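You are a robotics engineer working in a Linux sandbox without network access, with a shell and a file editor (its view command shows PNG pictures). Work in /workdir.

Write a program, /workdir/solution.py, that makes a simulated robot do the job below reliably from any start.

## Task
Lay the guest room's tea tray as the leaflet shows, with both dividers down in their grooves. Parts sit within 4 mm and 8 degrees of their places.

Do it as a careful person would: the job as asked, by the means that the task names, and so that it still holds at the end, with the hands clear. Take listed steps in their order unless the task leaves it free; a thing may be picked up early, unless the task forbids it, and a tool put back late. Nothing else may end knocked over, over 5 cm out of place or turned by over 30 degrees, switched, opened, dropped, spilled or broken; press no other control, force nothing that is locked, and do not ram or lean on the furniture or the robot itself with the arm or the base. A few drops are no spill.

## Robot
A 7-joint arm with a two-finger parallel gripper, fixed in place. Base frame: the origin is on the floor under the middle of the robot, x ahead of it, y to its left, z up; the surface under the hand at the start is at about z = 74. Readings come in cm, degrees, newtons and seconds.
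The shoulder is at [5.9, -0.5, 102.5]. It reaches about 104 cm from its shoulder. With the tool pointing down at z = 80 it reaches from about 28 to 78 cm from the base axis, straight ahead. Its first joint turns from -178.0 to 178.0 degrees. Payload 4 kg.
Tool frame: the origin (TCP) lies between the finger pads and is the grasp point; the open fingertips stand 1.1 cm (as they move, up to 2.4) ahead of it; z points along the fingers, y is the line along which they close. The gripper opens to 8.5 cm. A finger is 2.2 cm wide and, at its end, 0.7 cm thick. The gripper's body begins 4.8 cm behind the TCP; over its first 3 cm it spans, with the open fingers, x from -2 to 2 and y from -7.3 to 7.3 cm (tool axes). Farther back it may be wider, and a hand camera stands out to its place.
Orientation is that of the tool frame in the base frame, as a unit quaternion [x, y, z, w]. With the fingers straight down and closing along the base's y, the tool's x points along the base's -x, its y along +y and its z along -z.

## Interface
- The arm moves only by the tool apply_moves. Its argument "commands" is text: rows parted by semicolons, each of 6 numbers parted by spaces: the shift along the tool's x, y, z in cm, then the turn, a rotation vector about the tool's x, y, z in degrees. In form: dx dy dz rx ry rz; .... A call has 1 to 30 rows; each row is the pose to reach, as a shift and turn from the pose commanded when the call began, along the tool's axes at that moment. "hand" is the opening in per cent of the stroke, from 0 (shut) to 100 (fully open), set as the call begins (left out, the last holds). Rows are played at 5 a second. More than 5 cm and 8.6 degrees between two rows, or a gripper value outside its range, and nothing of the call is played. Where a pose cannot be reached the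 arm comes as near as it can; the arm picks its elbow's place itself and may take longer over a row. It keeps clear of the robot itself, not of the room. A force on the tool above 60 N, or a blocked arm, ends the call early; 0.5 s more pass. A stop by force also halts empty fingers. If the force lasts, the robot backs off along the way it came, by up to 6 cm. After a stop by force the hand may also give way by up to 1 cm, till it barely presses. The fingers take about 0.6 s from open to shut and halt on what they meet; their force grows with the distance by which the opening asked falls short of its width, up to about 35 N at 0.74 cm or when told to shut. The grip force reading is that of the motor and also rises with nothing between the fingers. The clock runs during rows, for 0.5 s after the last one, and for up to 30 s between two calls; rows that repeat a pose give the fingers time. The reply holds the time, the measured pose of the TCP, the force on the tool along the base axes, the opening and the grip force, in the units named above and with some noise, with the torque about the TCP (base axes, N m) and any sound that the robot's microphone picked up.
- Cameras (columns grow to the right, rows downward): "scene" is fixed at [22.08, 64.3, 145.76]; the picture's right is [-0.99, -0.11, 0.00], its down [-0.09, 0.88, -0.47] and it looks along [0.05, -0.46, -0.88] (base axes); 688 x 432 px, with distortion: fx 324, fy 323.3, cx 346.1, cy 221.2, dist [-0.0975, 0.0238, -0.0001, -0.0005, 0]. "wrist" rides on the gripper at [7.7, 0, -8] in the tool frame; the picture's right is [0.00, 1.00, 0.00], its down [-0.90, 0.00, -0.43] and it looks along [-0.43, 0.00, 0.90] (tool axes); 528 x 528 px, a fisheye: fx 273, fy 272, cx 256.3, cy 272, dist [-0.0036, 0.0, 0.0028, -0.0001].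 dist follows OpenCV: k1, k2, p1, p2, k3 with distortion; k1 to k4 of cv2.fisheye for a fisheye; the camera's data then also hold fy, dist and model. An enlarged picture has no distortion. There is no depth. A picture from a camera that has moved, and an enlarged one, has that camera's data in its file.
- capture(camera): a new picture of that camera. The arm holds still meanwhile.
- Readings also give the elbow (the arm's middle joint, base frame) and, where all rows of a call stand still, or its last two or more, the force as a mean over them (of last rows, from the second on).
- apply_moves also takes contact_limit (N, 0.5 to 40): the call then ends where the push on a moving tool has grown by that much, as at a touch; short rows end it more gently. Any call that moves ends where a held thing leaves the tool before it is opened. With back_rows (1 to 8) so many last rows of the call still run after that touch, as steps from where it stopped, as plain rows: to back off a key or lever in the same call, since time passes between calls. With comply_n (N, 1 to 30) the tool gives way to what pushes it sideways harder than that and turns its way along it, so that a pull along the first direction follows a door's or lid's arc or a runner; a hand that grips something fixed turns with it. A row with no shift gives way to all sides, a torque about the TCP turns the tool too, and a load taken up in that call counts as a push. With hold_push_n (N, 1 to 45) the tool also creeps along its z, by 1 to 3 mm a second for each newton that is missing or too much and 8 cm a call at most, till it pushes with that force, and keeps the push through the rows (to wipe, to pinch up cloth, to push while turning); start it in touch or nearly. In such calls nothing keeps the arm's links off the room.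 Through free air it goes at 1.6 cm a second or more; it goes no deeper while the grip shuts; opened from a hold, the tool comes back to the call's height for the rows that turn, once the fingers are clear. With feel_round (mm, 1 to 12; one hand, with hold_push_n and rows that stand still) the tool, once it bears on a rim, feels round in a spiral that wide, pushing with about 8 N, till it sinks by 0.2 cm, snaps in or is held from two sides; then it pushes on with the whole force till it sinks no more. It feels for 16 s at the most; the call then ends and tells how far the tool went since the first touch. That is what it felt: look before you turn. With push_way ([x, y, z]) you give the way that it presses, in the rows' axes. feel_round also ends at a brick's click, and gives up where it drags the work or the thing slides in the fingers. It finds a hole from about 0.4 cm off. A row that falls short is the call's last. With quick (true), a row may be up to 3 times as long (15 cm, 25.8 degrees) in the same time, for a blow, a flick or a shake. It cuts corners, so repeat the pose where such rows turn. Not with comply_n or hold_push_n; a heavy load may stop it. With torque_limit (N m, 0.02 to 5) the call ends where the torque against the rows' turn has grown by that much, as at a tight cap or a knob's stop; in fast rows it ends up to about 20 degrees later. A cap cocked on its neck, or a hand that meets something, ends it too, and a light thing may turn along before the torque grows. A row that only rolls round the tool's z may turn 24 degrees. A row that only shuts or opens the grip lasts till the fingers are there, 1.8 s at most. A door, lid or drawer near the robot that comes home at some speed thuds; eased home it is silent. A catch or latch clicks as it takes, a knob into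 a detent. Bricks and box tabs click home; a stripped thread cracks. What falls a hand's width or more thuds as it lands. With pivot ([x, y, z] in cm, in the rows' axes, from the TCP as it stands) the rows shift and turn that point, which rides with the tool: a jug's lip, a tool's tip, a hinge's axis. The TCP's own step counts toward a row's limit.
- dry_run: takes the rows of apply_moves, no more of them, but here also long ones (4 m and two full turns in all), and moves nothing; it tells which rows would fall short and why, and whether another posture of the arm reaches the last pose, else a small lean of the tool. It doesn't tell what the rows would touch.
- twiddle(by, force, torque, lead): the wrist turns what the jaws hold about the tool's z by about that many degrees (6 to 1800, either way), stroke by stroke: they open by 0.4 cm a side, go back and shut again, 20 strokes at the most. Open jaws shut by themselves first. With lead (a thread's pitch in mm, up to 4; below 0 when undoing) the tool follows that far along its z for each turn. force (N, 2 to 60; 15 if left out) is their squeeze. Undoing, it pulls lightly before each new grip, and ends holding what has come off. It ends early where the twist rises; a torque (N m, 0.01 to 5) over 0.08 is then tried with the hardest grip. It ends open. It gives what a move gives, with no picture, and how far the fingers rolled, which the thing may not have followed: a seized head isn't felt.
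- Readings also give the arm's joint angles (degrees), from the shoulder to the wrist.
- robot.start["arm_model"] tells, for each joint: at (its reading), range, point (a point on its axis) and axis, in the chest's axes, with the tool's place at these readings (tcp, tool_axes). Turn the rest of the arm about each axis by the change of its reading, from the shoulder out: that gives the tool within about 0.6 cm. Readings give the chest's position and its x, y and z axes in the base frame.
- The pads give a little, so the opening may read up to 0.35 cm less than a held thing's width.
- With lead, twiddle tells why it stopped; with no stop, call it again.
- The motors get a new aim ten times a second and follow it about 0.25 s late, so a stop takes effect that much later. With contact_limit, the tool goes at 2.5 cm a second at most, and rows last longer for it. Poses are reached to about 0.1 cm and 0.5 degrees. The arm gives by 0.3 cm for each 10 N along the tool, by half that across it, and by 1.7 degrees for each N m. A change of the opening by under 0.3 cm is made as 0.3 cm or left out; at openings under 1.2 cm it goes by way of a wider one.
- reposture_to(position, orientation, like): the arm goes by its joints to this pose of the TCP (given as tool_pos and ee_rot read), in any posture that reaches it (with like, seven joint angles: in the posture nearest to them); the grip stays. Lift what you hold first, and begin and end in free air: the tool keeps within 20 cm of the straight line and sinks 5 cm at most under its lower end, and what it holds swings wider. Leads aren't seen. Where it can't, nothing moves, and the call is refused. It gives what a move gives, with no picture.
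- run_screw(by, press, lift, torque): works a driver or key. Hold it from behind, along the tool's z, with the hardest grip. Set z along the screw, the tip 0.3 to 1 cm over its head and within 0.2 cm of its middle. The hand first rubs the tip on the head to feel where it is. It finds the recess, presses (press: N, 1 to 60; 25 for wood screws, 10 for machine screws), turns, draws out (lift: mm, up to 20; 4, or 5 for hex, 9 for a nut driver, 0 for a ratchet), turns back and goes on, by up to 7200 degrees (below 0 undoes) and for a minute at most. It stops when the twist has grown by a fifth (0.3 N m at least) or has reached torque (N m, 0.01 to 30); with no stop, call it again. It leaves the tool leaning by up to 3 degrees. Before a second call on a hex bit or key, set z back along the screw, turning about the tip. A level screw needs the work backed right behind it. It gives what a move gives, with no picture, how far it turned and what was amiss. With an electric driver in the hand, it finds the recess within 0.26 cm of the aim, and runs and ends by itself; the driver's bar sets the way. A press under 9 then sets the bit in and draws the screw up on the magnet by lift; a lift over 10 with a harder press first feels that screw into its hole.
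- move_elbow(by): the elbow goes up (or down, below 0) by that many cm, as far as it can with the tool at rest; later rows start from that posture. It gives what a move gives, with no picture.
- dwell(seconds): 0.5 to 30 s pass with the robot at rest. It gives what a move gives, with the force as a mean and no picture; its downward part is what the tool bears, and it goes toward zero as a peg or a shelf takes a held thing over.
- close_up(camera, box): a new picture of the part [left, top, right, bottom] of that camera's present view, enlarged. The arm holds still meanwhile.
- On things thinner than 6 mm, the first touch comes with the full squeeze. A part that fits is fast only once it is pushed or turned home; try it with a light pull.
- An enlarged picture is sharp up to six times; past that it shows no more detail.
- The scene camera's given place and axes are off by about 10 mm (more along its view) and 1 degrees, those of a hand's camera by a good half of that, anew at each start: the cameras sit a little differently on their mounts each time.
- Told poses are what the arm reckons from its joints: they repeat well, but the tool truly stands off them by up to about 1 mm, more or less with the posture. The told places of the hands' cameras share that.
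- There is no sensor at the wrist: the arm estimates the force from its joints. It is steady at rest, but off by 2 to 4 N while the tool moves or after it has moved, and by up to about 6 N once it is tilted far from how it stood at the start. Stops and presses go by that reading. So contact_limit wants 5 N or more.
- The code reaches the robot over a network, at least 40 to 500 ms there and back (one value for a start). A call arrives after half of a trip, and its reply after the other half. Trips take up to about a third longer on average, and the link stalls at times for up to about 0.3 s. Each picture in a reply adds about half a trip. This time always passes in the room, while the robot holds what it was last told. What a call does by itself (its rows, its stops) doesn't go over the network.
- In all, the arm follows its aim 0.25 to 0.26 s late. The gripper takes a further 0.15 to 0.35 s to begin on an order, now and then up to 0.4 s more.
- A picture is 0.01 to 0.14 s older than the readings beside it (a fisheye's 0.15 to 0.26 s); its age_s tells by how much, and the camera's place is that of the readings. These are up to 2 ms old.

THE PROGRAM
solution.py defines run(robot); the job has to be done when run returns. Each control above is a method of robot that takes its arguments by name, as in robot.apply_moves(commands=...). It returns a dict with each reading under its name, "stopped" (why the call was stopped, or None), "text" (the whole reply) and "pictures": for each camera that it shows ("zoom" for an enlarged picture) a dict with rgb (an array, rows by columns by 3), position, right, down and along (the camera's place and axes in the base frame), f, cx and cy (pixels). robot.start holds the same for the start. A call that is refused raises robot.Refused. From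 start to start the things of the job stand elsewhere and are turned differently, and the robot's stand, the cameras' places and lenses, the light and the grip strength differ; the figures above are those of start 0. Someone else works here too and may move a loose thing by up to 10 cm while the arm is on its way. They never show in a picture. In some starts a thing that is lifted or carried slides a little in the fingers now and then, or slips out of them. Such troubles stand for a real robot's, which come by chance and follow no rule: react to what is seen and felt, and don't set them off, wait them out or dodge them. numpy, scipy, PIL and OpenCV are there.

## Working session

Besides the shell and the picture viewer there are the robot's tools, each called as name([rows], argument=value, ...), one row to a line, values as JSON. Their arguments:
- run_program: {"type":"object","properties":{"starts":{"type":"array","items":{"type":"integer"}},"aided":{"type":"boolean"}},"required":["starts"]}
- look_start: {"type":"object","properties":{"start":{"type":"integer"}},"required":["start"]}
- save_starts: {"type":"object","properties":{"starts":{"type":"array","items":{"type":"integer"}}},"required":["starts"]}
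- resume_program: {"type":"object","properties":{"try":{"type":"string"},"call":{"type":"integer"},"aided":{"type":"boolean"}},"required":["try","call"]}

Start 0 reads:
time: 0.0
tool_pos: [41.51, 16.91, 104.23]
ee_rot: [0.0, 1.0, 0.0, 0.002]
ft_force: [0.0, 0.0, 0.0]
torque: [0.0, 0.0, 0.0]
opening: 8.51
gripper_force: 0.1
joint angles: [-7.8, 17.1, -44.0, 92.2, 12.3, 75.5, 142.1]
elbow: [17.69, -2.33, 142.83]
chest position: [0.0, -0.01, 102.48]
chest axes: [[1.0, 0.0, 0.0], [0.0, 1.0, 0.0], [0.0, 0.0, 1.0]]
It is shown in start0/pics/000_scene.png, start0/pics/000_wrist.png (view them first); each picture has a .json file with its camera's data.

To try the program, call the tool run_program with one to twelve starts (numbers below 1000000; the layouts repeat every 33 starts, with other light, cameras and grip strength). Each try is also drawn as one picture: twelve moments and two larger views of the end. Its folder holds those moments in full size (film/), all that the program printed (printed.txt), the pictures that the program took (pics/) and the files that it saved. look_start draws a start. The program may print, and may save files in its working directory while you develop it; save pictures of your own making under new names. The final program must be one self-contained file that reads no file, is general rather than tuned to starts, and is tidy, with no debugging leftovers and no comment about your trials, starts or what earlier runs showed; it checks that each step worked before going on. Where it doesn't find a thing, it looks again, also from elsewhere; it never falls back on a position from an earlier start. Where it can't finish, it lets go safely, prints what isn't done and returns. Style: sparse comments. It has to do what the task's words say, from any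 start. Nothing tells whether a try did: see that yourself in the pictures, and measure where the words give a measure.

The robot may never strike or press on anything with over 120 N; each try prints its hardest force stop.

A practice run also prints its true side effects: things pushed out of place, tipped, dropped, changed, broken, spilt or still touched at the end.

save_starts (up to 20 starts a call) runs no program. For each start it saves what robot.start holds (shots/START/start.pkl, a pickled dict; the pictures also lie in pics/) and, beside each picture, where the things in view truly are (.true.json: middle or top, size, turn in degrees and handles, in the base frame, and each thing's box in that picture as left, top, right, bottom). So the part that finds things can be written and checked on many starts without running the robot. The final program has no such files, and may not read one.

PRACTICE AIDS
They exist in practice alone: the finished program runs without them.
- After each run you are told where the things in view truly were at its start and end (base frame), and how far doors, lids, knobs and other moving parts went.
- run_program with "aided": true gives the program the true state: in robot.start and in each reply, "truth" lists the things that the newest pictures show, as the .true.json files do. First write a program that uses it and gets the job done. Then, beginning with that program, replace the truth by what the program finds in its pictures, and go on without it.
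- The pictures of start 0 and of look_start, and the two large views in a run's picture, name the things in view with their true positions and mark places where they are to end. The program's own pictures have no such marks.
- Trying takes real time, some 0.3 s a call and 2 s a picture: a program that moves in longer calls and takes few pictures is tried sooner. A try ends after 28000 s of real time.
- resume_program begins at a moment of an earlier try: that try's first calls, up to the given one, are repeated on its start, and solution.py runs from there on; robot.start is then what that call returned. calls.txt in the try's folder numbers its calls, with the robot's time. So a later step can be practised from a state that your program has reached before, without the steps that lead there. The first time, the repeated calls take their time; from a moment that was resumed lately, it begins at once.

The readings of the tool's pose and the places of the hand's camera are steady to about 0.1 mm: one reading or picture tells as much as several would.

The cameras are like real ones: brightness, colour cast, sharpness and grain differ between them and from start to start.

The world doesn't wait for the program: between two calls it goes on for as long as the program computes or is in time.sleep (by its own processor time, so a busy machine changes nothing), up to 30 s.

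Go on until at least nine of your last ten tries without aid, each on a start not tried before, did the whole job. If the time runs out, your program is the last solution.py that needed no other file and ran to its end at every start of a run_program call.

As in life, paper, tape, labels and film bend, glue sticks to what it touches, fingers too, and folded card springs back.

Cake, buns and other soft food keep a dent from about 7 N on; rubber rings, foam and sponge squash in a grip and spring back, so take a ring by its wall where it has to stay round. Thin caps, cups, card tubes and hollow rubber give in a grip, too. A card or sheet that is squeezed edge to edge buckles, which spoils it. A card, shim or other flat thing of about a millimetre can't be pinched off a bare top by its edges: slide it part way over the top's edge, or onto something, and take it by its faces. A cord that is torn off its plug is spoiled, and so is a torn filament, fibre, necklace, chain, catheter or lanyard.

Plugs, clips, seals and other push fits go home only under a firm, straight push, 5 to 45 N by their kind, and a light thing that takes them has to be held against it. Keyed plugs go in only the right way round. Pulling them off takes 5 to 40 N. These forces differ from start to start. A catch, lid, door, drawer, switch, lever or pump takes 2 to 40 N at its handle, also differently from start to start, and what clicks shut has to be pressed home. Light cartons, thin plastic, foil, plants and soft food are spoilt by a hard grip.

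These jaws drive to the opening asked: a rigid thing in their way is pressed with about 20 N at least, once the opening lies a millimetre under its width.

```bash
cd /workdir; ls -laR . | head -50; cat start0/pics/*.json; nproc; free -g; python3 -c "import cv2, scipy, numpy; print(cv2.__version__, scipy.__version__, numpy.__version__)"
```

```text
.:
total 16
drwxr-xr-x  4 agent agent 4096 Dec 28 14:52 .
drwxr-xr-x 22 root  root  4096 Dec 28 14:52 ..
drwxr-xr-x  2 agent agent 4096 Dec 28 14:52 pics
drwxr-xr-x  3 agent agent 4096 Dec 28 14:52 start0

./pics:
total 8
drwxr-xr-x 2 agent agent 4096 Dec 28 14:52 .
drwxr-xr-x 4 agent agent 4096 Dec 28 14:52 ..

./start0:
total 12
drwxr-xr-x 3 agent agent 4096 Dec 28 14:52 .
drwxr-xr-x 4 agent agent 4096 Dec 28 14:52 ..
drwxr-xr-x 2 agent agent 4096 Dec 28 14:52 pics

./start0/pics:
total 912
drwxr-xr-x 2 agent agent   4096 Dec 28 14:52 .
drwxr-xr-x 3 agent agent   4096 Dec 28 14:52 ..
-rw-r--r-- 1 agent agent    273 Jan  1  1970 000_scene.json
-rw-r--r-- 1 agent agent 466084 Jan  1  1970 000_scene.png
-rw-r--r-- 1 agent agent    268 Jan  1  1970 000_wrist.json
-rw-r--r-- 1 agent agent 449022 Jan  1  1970 000_wrist.png
{"position": [22.08, 64.3, 145.76], "right": [-0.9945, -0.1052, 0.0], "down": [-0.093, 0.8799, -0.466], "along": [0.049, -0.4634, -0.8848], "f": 324.0, "cx": 346.1, "cy": 221.2, "fy": 323.3, "dist": [-0.0975, 0.0238, -0.0001, -0.0005, 0], "model": "radial", "age_s": 0.024}{"position": [33.8, 16.91, 112.11], "right": [-0.0003, 1.0, -0.0007], "down": [0.9011, 0.0006, 0.4337], "along": [0.4337, -0.0005, -0.9011], "f": 273.0, "cx": 256.3, "cy": 272.0, "fy": 272.0, "dist": [-0.0036, 0.0, 0.0028, -0.0001], "model": "fisheye", "age_s": 0.203}2
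               total        used        free      shared  buff/cache   available
Mem:               3           0           3           0           0           3
Swap:              0           0           0
4.12.0 1.16.1 2.3.5
```

View /workdir/start0/pics/000_scene.png

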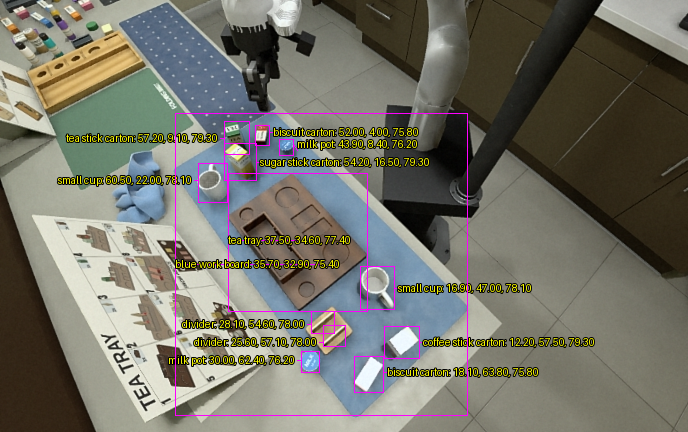

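View /workdir/start0/pics/000_wrist.png

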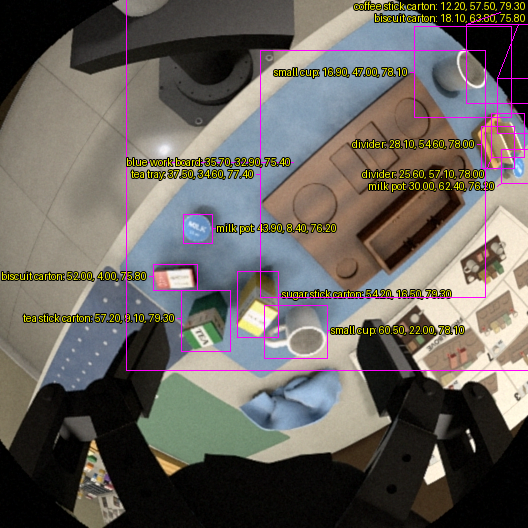

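```bash
cd /workdir; cat > solution.py <<'E'
import numpy as np, pickle
from PIL import Image
def run(robot):
    s=robot.start
    print({k:v for k,v in s.items() if k not in('pictures',)})
    for i,b in enumerate([[20,200,270,432],[30,210,150,320],[110,210,230,320],[70,310,190,425],[150,300,270,415],[210,160,390,320],[290,290,430,400],[180,110,300,210]]):
        r=robot.close_up(camera='scene',box=b)
        print(r['text'])
        p=r['pictures']['zoom']
        print({k:v for k,v in p.items() if k!='rgb'}, p['rgb'].shape)
E
```

```text
(no output)
```

run_program(starts=[0], aided=true)

```text
start 0: the program ran to its end; ended at 4 s after 8 calls; force stops 0; side effects: none; picture: runs/001_start0/film.png
truly, at the start (base frame, cm): divider middle [25.6, 57.1, 78.0], turned -45.0 degrees; small cup middle [16.9, 47.0, 78.1], turned 130.0 degrees; milk pot middle [30.0, 62.4, 76.2], turned -114.0 degrees; biscuit carton middle [18.1, 63.8, 75.8], turned 60.0 degrees; divider middle [28.1, 54.6, 78.0], turned -45.0 degrees; small cup middle [60.5, 22.0, 78.1], turned -75.0 degrees; milk pot middle [43.9, 8.4, 76.2], turned 64.0 degrees; biscuit carton middle [52.0, 4.0, 75.8], turned 94.0 degrees; tea stick carton middle [57.2, 9.1, 79.3], turned 23.0 degrees; coffee stick carton middle [12.2, 57.5, 79.3], turned -50.0 degrees; sugar stick carton middle [54.2, 16.5, 79.3], turned 57.0 degrees; tea tray middle [37.5, 34.6, 77.4], turned -45.0 degrees; blue work board middle [35.7, 32.9, 75.4], turned -45.0 degrees
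truly, at the end (base frame, cm): divider middle [25.6, 57.1, 78.0], turned -45.0 degrees; small cup middle [16.9, 47.0, 78.1], turned 130.0 degrees; milk pot middle [30.0, 62.4, 76.2], turned -114.0 degrees; biscuit carton middle [18.1, 63.8, 75.8], turned 60.0 degrees; divider middle [28.1, 54.6, 78.0], turned -45.0 degrees; small cup middle [60.5, 22.0, 78.1], turned -75.0 degrees; milk pot middle [43.9, 8.4, 76.2], turned 64.0 degrees; biscuit carton middle [52.0, 4.0, 75.8], turned 94.0 degrees; tea stick carton middle [57.2, 9.1, 79.3], turned 23.0 degrees; coffee stick carton middle [12.2, 57.5, 79.3], turned -50.0 degrees; sugar stick carton middle [54.2, 16.5, 79.3], turned 57.0 degrees; tea tray middle [37.5, 34.6, 77.4], turned -45.0 degrees; blue work board middle [35.7, 32.9, 75.4], turned -45.0 degrees
lse, False, False], 'tcp': [41.5, 16.91, 1.76], 'tool_axes': [[-1.0, -0.0008, -0.0037], [-0.0008, 1.0, -0.0003], [0.0037, -0.0003, -1.0]]}}
1.69 times; it has an f, cx and cy of its own
{'position': array([ 22.08,  64.3 , 145.76]), 'right': array([-0.9945, -0.1052,  0.    ]), 'down': array([-0.093 ,  0.8799, -0.466 ]), 'along': array([ 0.049 , -0.4634, -0.8848]), 'f': 546.1, 'cx': 660.7, 'cy': 38.8, 'age_s': 0.038} (433, 688, 3)
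3.60 times; it has an f, cx and cy of its own
{'position': array([ 22.08,  64.3 , 145.76]), 'right': array([-0.9945, -0.1052,  0.    ]), 'down': array([-0.093 ,  0.8799, -0.466 ]), 'along': array([ 0.049 , -0.4634, -0.8848]), 'f': 1167.1, 'cx': 1330.3, 'cy': 43.7, 'age_s': 0.032} (433, 688, 3)
3.71 times; it has an f, cx and cy of its own
{'position': array([ 22.08,  64.3 , 145.76]), 'right': array([-0.9945, -0.1052,  0.    ]), 'down': array([-0.093 ,  0.8799, -0.466 ]), 'along': array([ 0.049 , -0.4634, -0.8848]), 'f': 1202.5, 'cx': 1025.8, 'cy': 43.7, 'age_s': 0.046} (433, 688, 3)
3.28 times; it has an f, cx and cy of its own
{'position': array([ 22.08,  64.3 , 145.76]), 'right': array([-0.9945, -0.1052,  0.    ]), 'down': array([-0.093 ,  0.8799, -0.466 ]), 'along': array([ 0.049 , -0.4634, -0.8848]), 'f': 1062.1, 'cx': 1102.7, 'cy': -300.6, 'age_s': 0.054} (433, 688, 3)
3.39 times; it has an f, cx and cy of its own
{'position': array([ 22.08,  64.3 , 145.76]), 'right': array([-0.9945, -0.1052,  0.    ]), 'down': array([-0.093 ,  0.8799, -0.466 ]), 'along': array([ 0.049 , -0.4634, -0.8848]), 'f': 1099.9, 'cx': 830.0, 'cy': -271.2, 'age_s': 0.035} (433, 688, 3)
2.64 times; it has an f, cx and cy of its own
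{'position': array([ 22.08,  64.3 , 145.76]), 'right': array([-0.9945, -0.1052,  0.    ]), 'down': array([-0.093 ,  0.8799, -0.466 ]), 'along': array([ 0.049 , -0.4634, -0.8848]), 'f': 854.8, 'cx': 469.5, 'cy': 164.9, 'age_s': 0.026} (433, 688, 3)
3.71 times; it has an f, cx and cy of its own
{'position': array([ 22.08,  64.3 , 145.76]), 'right': array([-0.9945, -0.1052,  0.    ]), 'down': array([-0.093 ,  0.8799, -0.466 ]), 'along': array([ 0.049 , -0.4634, -0.8848]), 'f': 1203.4, 'cx': 289.8, 'cy': -257.3, 'age_s': 0.03} (433, 688, 3)
4.15 times; it has an f, cx and cy of its own
{'position': array([ 22.08,  64.3 , 145.76]), 'right': array([-0.9945, -0.1052,  0.    ]), 'down': array([-0.093 ,  0.8799, -0.466 ]), 'along': array([ 0.049 , -0.4634, -0.8848]), 'f': 1345.9, 'cx': 797.2, 'cy': 479.8, 'age_s': 0.048} (433, 688, 3)
```

save_starts(starts=[0,1,2,3,4,5,6,7,8,9,10,11,12,13,14,15])

```text
shots/0: start.pkl, pics/000_scene.true.json, pics/000_wrist.true.json
shots/1: start.pkl, pics/000_scene.true.json, pics/000_wrist.true.json
shots/2: start.pkl, pics/000_scene.true.json, pics/000_wrist.true.json
shots/3: start.pkl, pics/000_scene.true.json, pics/000_wrist.true.json
shots/4: start.pkl, pics/000_scene.true.json, pics/000_wrist.true.json
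shots/5: start.pkl, pics/000_scene.true.json, pics/000_wrist.true.json
shots/6: start.pkl, pics/000_scene.true.json, pics/000_wrist.true.json
shots/7: start.pkl, pics/000_scene.true.json, pics/000_wrist.true.json
shots/8: start.pkl, pics/000_scene.true.json, pics/000_wrist.true.json
shots/9: start.pkl, pics/000_scene.true.json, pics/000_wrist.true.json
shots/10: start.pkl, pics/000_scene.true.json, pics/000_wrist.true.json
shots/11: start.pkl, pics/000_scene.true.json, pics/000_wrist.true.json
shots/12: start.pkl, pics/000_scene.true.json, pics/000_wrist.true.json
shots/13: start.pkl, pics/000_scene.true.json, pics/000_wrist.true.json
shots/14: start.pkl, pics/000_scene.true.json, pics/000_wrist.true.json
shots/15: start.pkl, pics/000_scene.true.json, pics/000_wrist.true.json
```

```bash
cd /workdir; ls -R runs | head -60; cat runs/001_start0/printed.txt | head -c 9000; echo; cat shots/0/pics/000_scene.true.json
```

```text
runs:
001_start0

runs/001_start0:
calls.txt
film
film.png
pics
printed.txt
solution.py

runs/001_start0/film:
00_0s.png
01_0s.png
02_0s.png
03_0s.png
04_0s.png
05_0s.png
06_4s.png
07_4s.png
08_4s.png
09_4s.png
10_4s.png
11_4s.png

runs/001_start0/pics:
000_scene.json
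000_scene.png
000_wrist.json
000_wrist.png
001_zoom.json
001_zoom.png
002_zoom.json
002_zoom.png
003_zoom.json
003_zoom.png
004_zoom.json
004_zoom.png
005_zoom.json
005_zoom.png
006_zoom.json
006_zoom.png
007_zoom.json
007_zoom.png
008_zoom.json
008_zoom.png
{'stopped': None, 'text': 'time: 0.0\ntool_pos: [41.51, 16.91, 104.23]\nee_rot: [0.0, 1.0, 0.0, 0.002]\nft_force: [0.0, 0.0, 0.0]\ntorque: [0.0, 0.0, 0.0]\nopening: 8.51\ngripper_force: 0.1\njoint angles: [-7.8, 17.1, -44.0, 92.2, 12.3, 75.5, 142.1]\nelbow: [17.69, -2.33, 142.83]\nchest position: [0.0, -0.01, 102.48]\nchest axes: [[1.0, 0.0, 0.0], [0.0, 1.0, 0.0], [0.0, 0.0, 1.0]]', 'time': 0.0, 'tool_pos': [41.51, 16.91, 104.23], 'ee_rot': [0.0, 1.0, 0.0, 0.002], 'ft_force': [0.0, 0.0, 0.0], 'torque': [0.0, 0.0, 0.0], 'opening': 8.51, 'gripper_force': 0.1, 'joint angles': [-7.8, 17.1, -44.0, 92.2, 12.3, 75.5, 142.1], 'elbow': [17.69, -2.33, 142.83], 'chest position': [0.0, -0.01, 102.48], 'chest axes': [[1.0, 0.0, 0.0], [0.0, 1.0, 0.0], [0.0, 0.0, 1.0]], 'truth': [{'name': 'divider', 'centre': [25.6, 57.1, 78.0], 'size': [0.4, 5.6, 5.0], 'yaw': -45.0, 'tilt': 0, 'foot_top_z': [75.5, 80.5]}, {'name': 'small cup', 'centre': [16.9, 47.0, 78.1], 'size': [9.5, 5.7, 6.4], 'yaw': 130.0, 'tilt': 0, 'foot_top_z': [74.9, 81.3], 'handles': [[14.3, 50.1, 78.5]]}, {'name': 'milk pot', 'centre': [30.0, 62.4, 76.2], 'size': [3.8, 3.8, 2.5], 'yaw': -114.0, 'tilt': 0, 'foot_top_z': [74.9, 77.4]}, {'name': 'biscuit carton', 'centre': [18.1, 63.8, 75.8], 'size': [6.2, 3.0, 1.8], 'yaw': 60.0, 'tilt': 0, 'foot_top_z': [74.9, 76.7]}, {'name': 'divider', 'centre': [28.1, 54.6, 78.0], 'size': [0.4, 5.6, 5.0], 'yaw': -45.0, 'tilt': 0, 'foot_top_z': [75.5, 80.5]}, {'name': 'small cup', 'centre': [60.5, 22.0, 78.1], 'size': [9.5, 5.7, 6.4], 'yaw':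 -75.0, 'tilt': 0, 'foot_top_z': [74.9, 81.3], 'handles': [[61.6, 18.1, 78.5]]}, {'name': 'milk pot', 'centre': [43.9, 8.4, 76.2], 'size': [3.8, 3.8, 2.5], 'yaw': 64.0, 'tilt': 0, 'foot_top_z': [74.9, 77.4]}, {'name': 'biscuit carton', 'centre': [52.0, 4.0, 75.8], 'size': [6.2, 3.0, 1.8], 'yaw': 94.0, 'tilt': 0, 'foot_top_z': [74.9, 76.7]}, {'name': 'tea stick carton', 'centre': [57.2, 9.1, 79.3], 'size': [3.4, 4.6, 8.8], 'yaw': 23.0, 'tilt': 0, 'foot_top_z': [74.9, 83.7]}, {'name': 'coffee stick carton', 'centre': [12.2, 57.5, 79.3], 'size': [3.4, 4.6, 8.8], 'yaw': -50.0, 'tilt': 0, 'foot_top_z': [74.9, 83.7]}, {'name': 'sugar stick carton', 'centre': [54.2, 16.5, 79.3], 'size': [3.4, 4.6, 8.8], 'yaw': 57.0, 'tilt': 0, 'foot_top_z': [74.9, 83.7]}, {'name': 'tea tray', 'centre': [37.5, 34.6, 77.4], 'size': [30.0, 20.0, 5.0], 'yaw': -45.0, 'tilt': 0, 'foot_top_z': [74.9, 79.9]}, {'name': 'blue work board', 'centre': [35.7, 32.9, 75.4], 'size': [78.0, 34.0, 2.9], 'yaw': -45.0, 'tilt': 0, 'foot_top_z': [74.0, 76.9]}], 'arm_model': {'at': [-7.85, 17.1, -44.0, 92.15, 12.32, 75.53, 142.09], 'range': [[-175.0, 175.0], [-126.0, 126.0], [-175.0, 175.0], [2.0, 145.0], [-175.0, 175.0], [-117.0, 117.0], [-175.0, 175.0]], 'point': [[6.0, 0.0, -12.84], [5.93, -0.53, 0.0], [11.97, -2.01, 20.11], [17.74, -2.34, 40.35], [33.31, 10.58, 35.32], [41.4, 16.9, 32.71], [41.45, 16.91, 15.96]], 'axis': [[0.0, 0.0, 1.0], [0.1365, 0.9906, 0.0], [-0.2912, 0.0401, -0.9558], [-0.5596, 0.8032, 0.2042], [-0.7644, -0.5954, 0.2472], [-0.615, 0.7885, -0.0025], [-0.0037, 0.0003, 1.0]], 'slides': [False, False, False, False, False, False, False], 'tcp': [41.5, 16.91, 1.76], 'tool_axes': [[-1.0, -0.0008, -0.0037], [-0.0008, 1.0, -0.0003], [0.0037, -0.0003, -1.0]]}}
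1.69 times; it has an f, cx and cy of its own
{'position': array([ 22.08,  64.3 , 145.76]), 'right': array([-0.9945, -0.1052,  0.    ]), 'down': array([-0.093 ,  0.8799, -0.466 ]), 'along': array([ 0.049 , -0.4634, -0.8848]), 'f': 546.1, 'cx': 660.7, 'cy': 38.8, 'age_s': 0.038} (433, 688, 3)
3.60 times; it has an f, cx and cy of its own
{'position': array([ 22.08,  64.3 , 145.76]), 'right': array([-0.9945, -0.1052,  0.    ]), 'down': array([-0.093 ,  0.8799, -0.466 ]), 'along': array([ 0.049 , -0.4634, -0.8848]), 'f': 1167.1, 'cx': 1330.3, 'cy': 43.7, 'age_s': 0.032} (433, 688, 3)
3.71 times; it has an f, cx and cy of its own
{'position': array([ 22.08,  64.3 , 145.76]), 'right': array([-0.9945, -0.1052,  0.    ]), 'down': array([-0.093 ,  0.8799, -0.466 ]), 'along': array([ 0.049 , -0.4634, -0.8848]), 'f': 1202.5, 'cx': 1025.8, 'cy': 43.7, 'age_s': 0.046} (433, 688, 3)
3.28 times; it has an f, cx and cy of its own
{'position': array([ 22.08,  64.3 , 145.76]), 'right': array([-0.9945, -0.1052,  0.    ]), 'down': array([-0.093 ,  0.8799, -0.466 ]), 'along': array([ 0.049 , -0.4634, -0.8848]), 'f': 1062.1, 'cx': 1102.7, 'cy': -300.6, 'age_s': 0.054} (433, 688, 3)
3.39 times; it has an f, cx and cy of its own
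{'position': array([ 22.08,  64.3 , 145.76]), 'right': array([-0.9945, -0.1052,  0.    ]), 'down': array([-0.093 ,  0.8799, -0.466 ]), 'along': array([ 0.049 , -0.4634, -0.8848]), 'f': 1099.9, 'cx': 830.0, 'cy': -271.2, 'age_s': 0.035} (433, 688, 3)
2.64 times; it has an f, cx and cy of its own
{'position': array([ 22.08,  64.3 , 145.76]), 'right': array([-0.9945, -0.1052,  0.    ]), 'down': array([-0.093 ,  0.8799, -0.466 ]), 'along': array([ 0.049 , -0.4634, -0.8848]), 'f': 854.8, 'cx': 469.5, 'cy': 164.9, 'age_s': 0.026} (433, 688, 3)
3.71 times; it has an f, cx and cy of its own
{'position': array([ 22.08,  64.3 , 145.76]), 'right': array([-0.9945, -0.1052,  0.    ]), 'down': array([-0.093 ,  0.8799, -0.466 ]), 'along': array([ 0.049 , -0.4634, -0.8848]), 'f': 1203.4, 'cx': 289.8, 'cy': -257.3, 'age_s': 0.03} (433, 688, 3)
4.15 times; it has an f, cx and cy of its own
{'position': array([ 22.08,  64.3 , 145.76]), 'right': array([-0.9945, -0.1052,  0.    ]), 'down': array([-0.093 ,  0.8799, -0.466 ]), 'along': array([ 0.049 , -0.4634, -0.8848]), 'f': 1345.9, 'cx': 797.2, 'cy': 479.8, 'age_s': 0.048} (433, 688, 3)

{"time_s": 0.0, "things": [{"name": "divider", "centre": [25.6, 57.1, 78.0], "size": [0.4, 5.6, 5.0], "yaw": -45.0, "tilt": 0, "foot_top_z": [75.5, 80.5], "box": [323, 325, 345, 346]}, {"name": "small cup", "centre": [16.9, 47.0, 78.1], "size": [9.5, 5.7, 6.4], "yaw": 130.0, "tilt": 0, "foot_top_z": [74.9, 81.3], "handles": [[14.3, 50.1, 78.5]], "box": [360, 266, 394, 309]}, {"name": "milk pot", "centre": [30.0, 62.4, 76.2], "size": [3.8, 3.8, 2.5], "yaw": -114.0, "tilt": 0, "foot_top_z": [74.9, 77.4], "box": [301, 351, 319, 372]}, {"name": "biscuit carton", "centre": [18.1, 63.8, 75.8], "size": [6.2, 3.0, 1.8], "yaw": 60.0, "tilt": 0, "foot_top_z": [74.9, 76.7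], "box": [354, 356, 383, 392]}, {"name": "divider", "centre": [28.1, 54.6, 78.0], "size": [0.4, 5.6, 5.0], "yaw": -45.0, "tilt": 0, "foot_top_z": [75.5, 80.5], "box": [311, 311, 334, 333]}, {"name": "small cup", "centre": [60.5, 22.0, 78.1], "size": [9.5, 5.7, 6.4], "yaw": -75.0, "tilt": 0, "foot_top_z": [74.9, 81.3], "handles": [[61.6, 18.1, 78.5]], "box": [198, 163, 227, 202]}, {"name": "milk pot", "centre": [43.9, 8.4, 76.2], "size": [3.8, 3.8, 2.5], "yaw": 64.0, "tilt": 0, "foot_top_z": [74.9, 77.4], "box": [279, 139, 293, 155]}, {"name": "biscuit carton", "centre": [52.0, 4.0, 75.8], "size": [6.2, 3.0, 1.8], "yaw": 94.0, "tilt": 0, "foot_top_z": [74.9, 76.7], "box": [255, 125, 269, 145]}, {"name": "tea stick carton", "centre": [57.2, 9.1, 79.3], "size": [3.4, 4.6, 8.8], "yaw": 23.0, "tilt": 0, "foot_top_z": [74.9, 83.7], "box": [224, 121, 249, 154]}, {"name": "coffee stick carton", "centre": [12.2, 57.5, 79.3], "size": [3.4, 4.6, 8.8], "yaw": -50.0, "tilt": 0, "foot_top_z": [74.9, 83.7], "box": [384, 326, 419, 358]}, {"name": "sugar stick carton", "centre": [54.2, 16.5, 79.3], "size": [3.4, 4.6, 8.8], "yaw": 57.0, "tilt": 0, "foot_top_z": [74.9, 83.7], "box": [224, 143, 256, 180]}, {"name": "tea tray", "centre": [37.5, 34.6, 77.4], "size": [30.0, 20.0, 5.0], "yaw": -45.0, "tilt": 0, "foot_top_z": [74.9, 79.9], "box": [228, 173, 367, 311]}, {"name": "blue work board", "centre": [35.7, 32.9, 75.4], "size": [78.0, 34.0, 2.9], "yaw": -45.0, "tilt": 0, "foot_top_z": [74.0, 76.9], "box": [175, 113, 467, 415]}]}
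```

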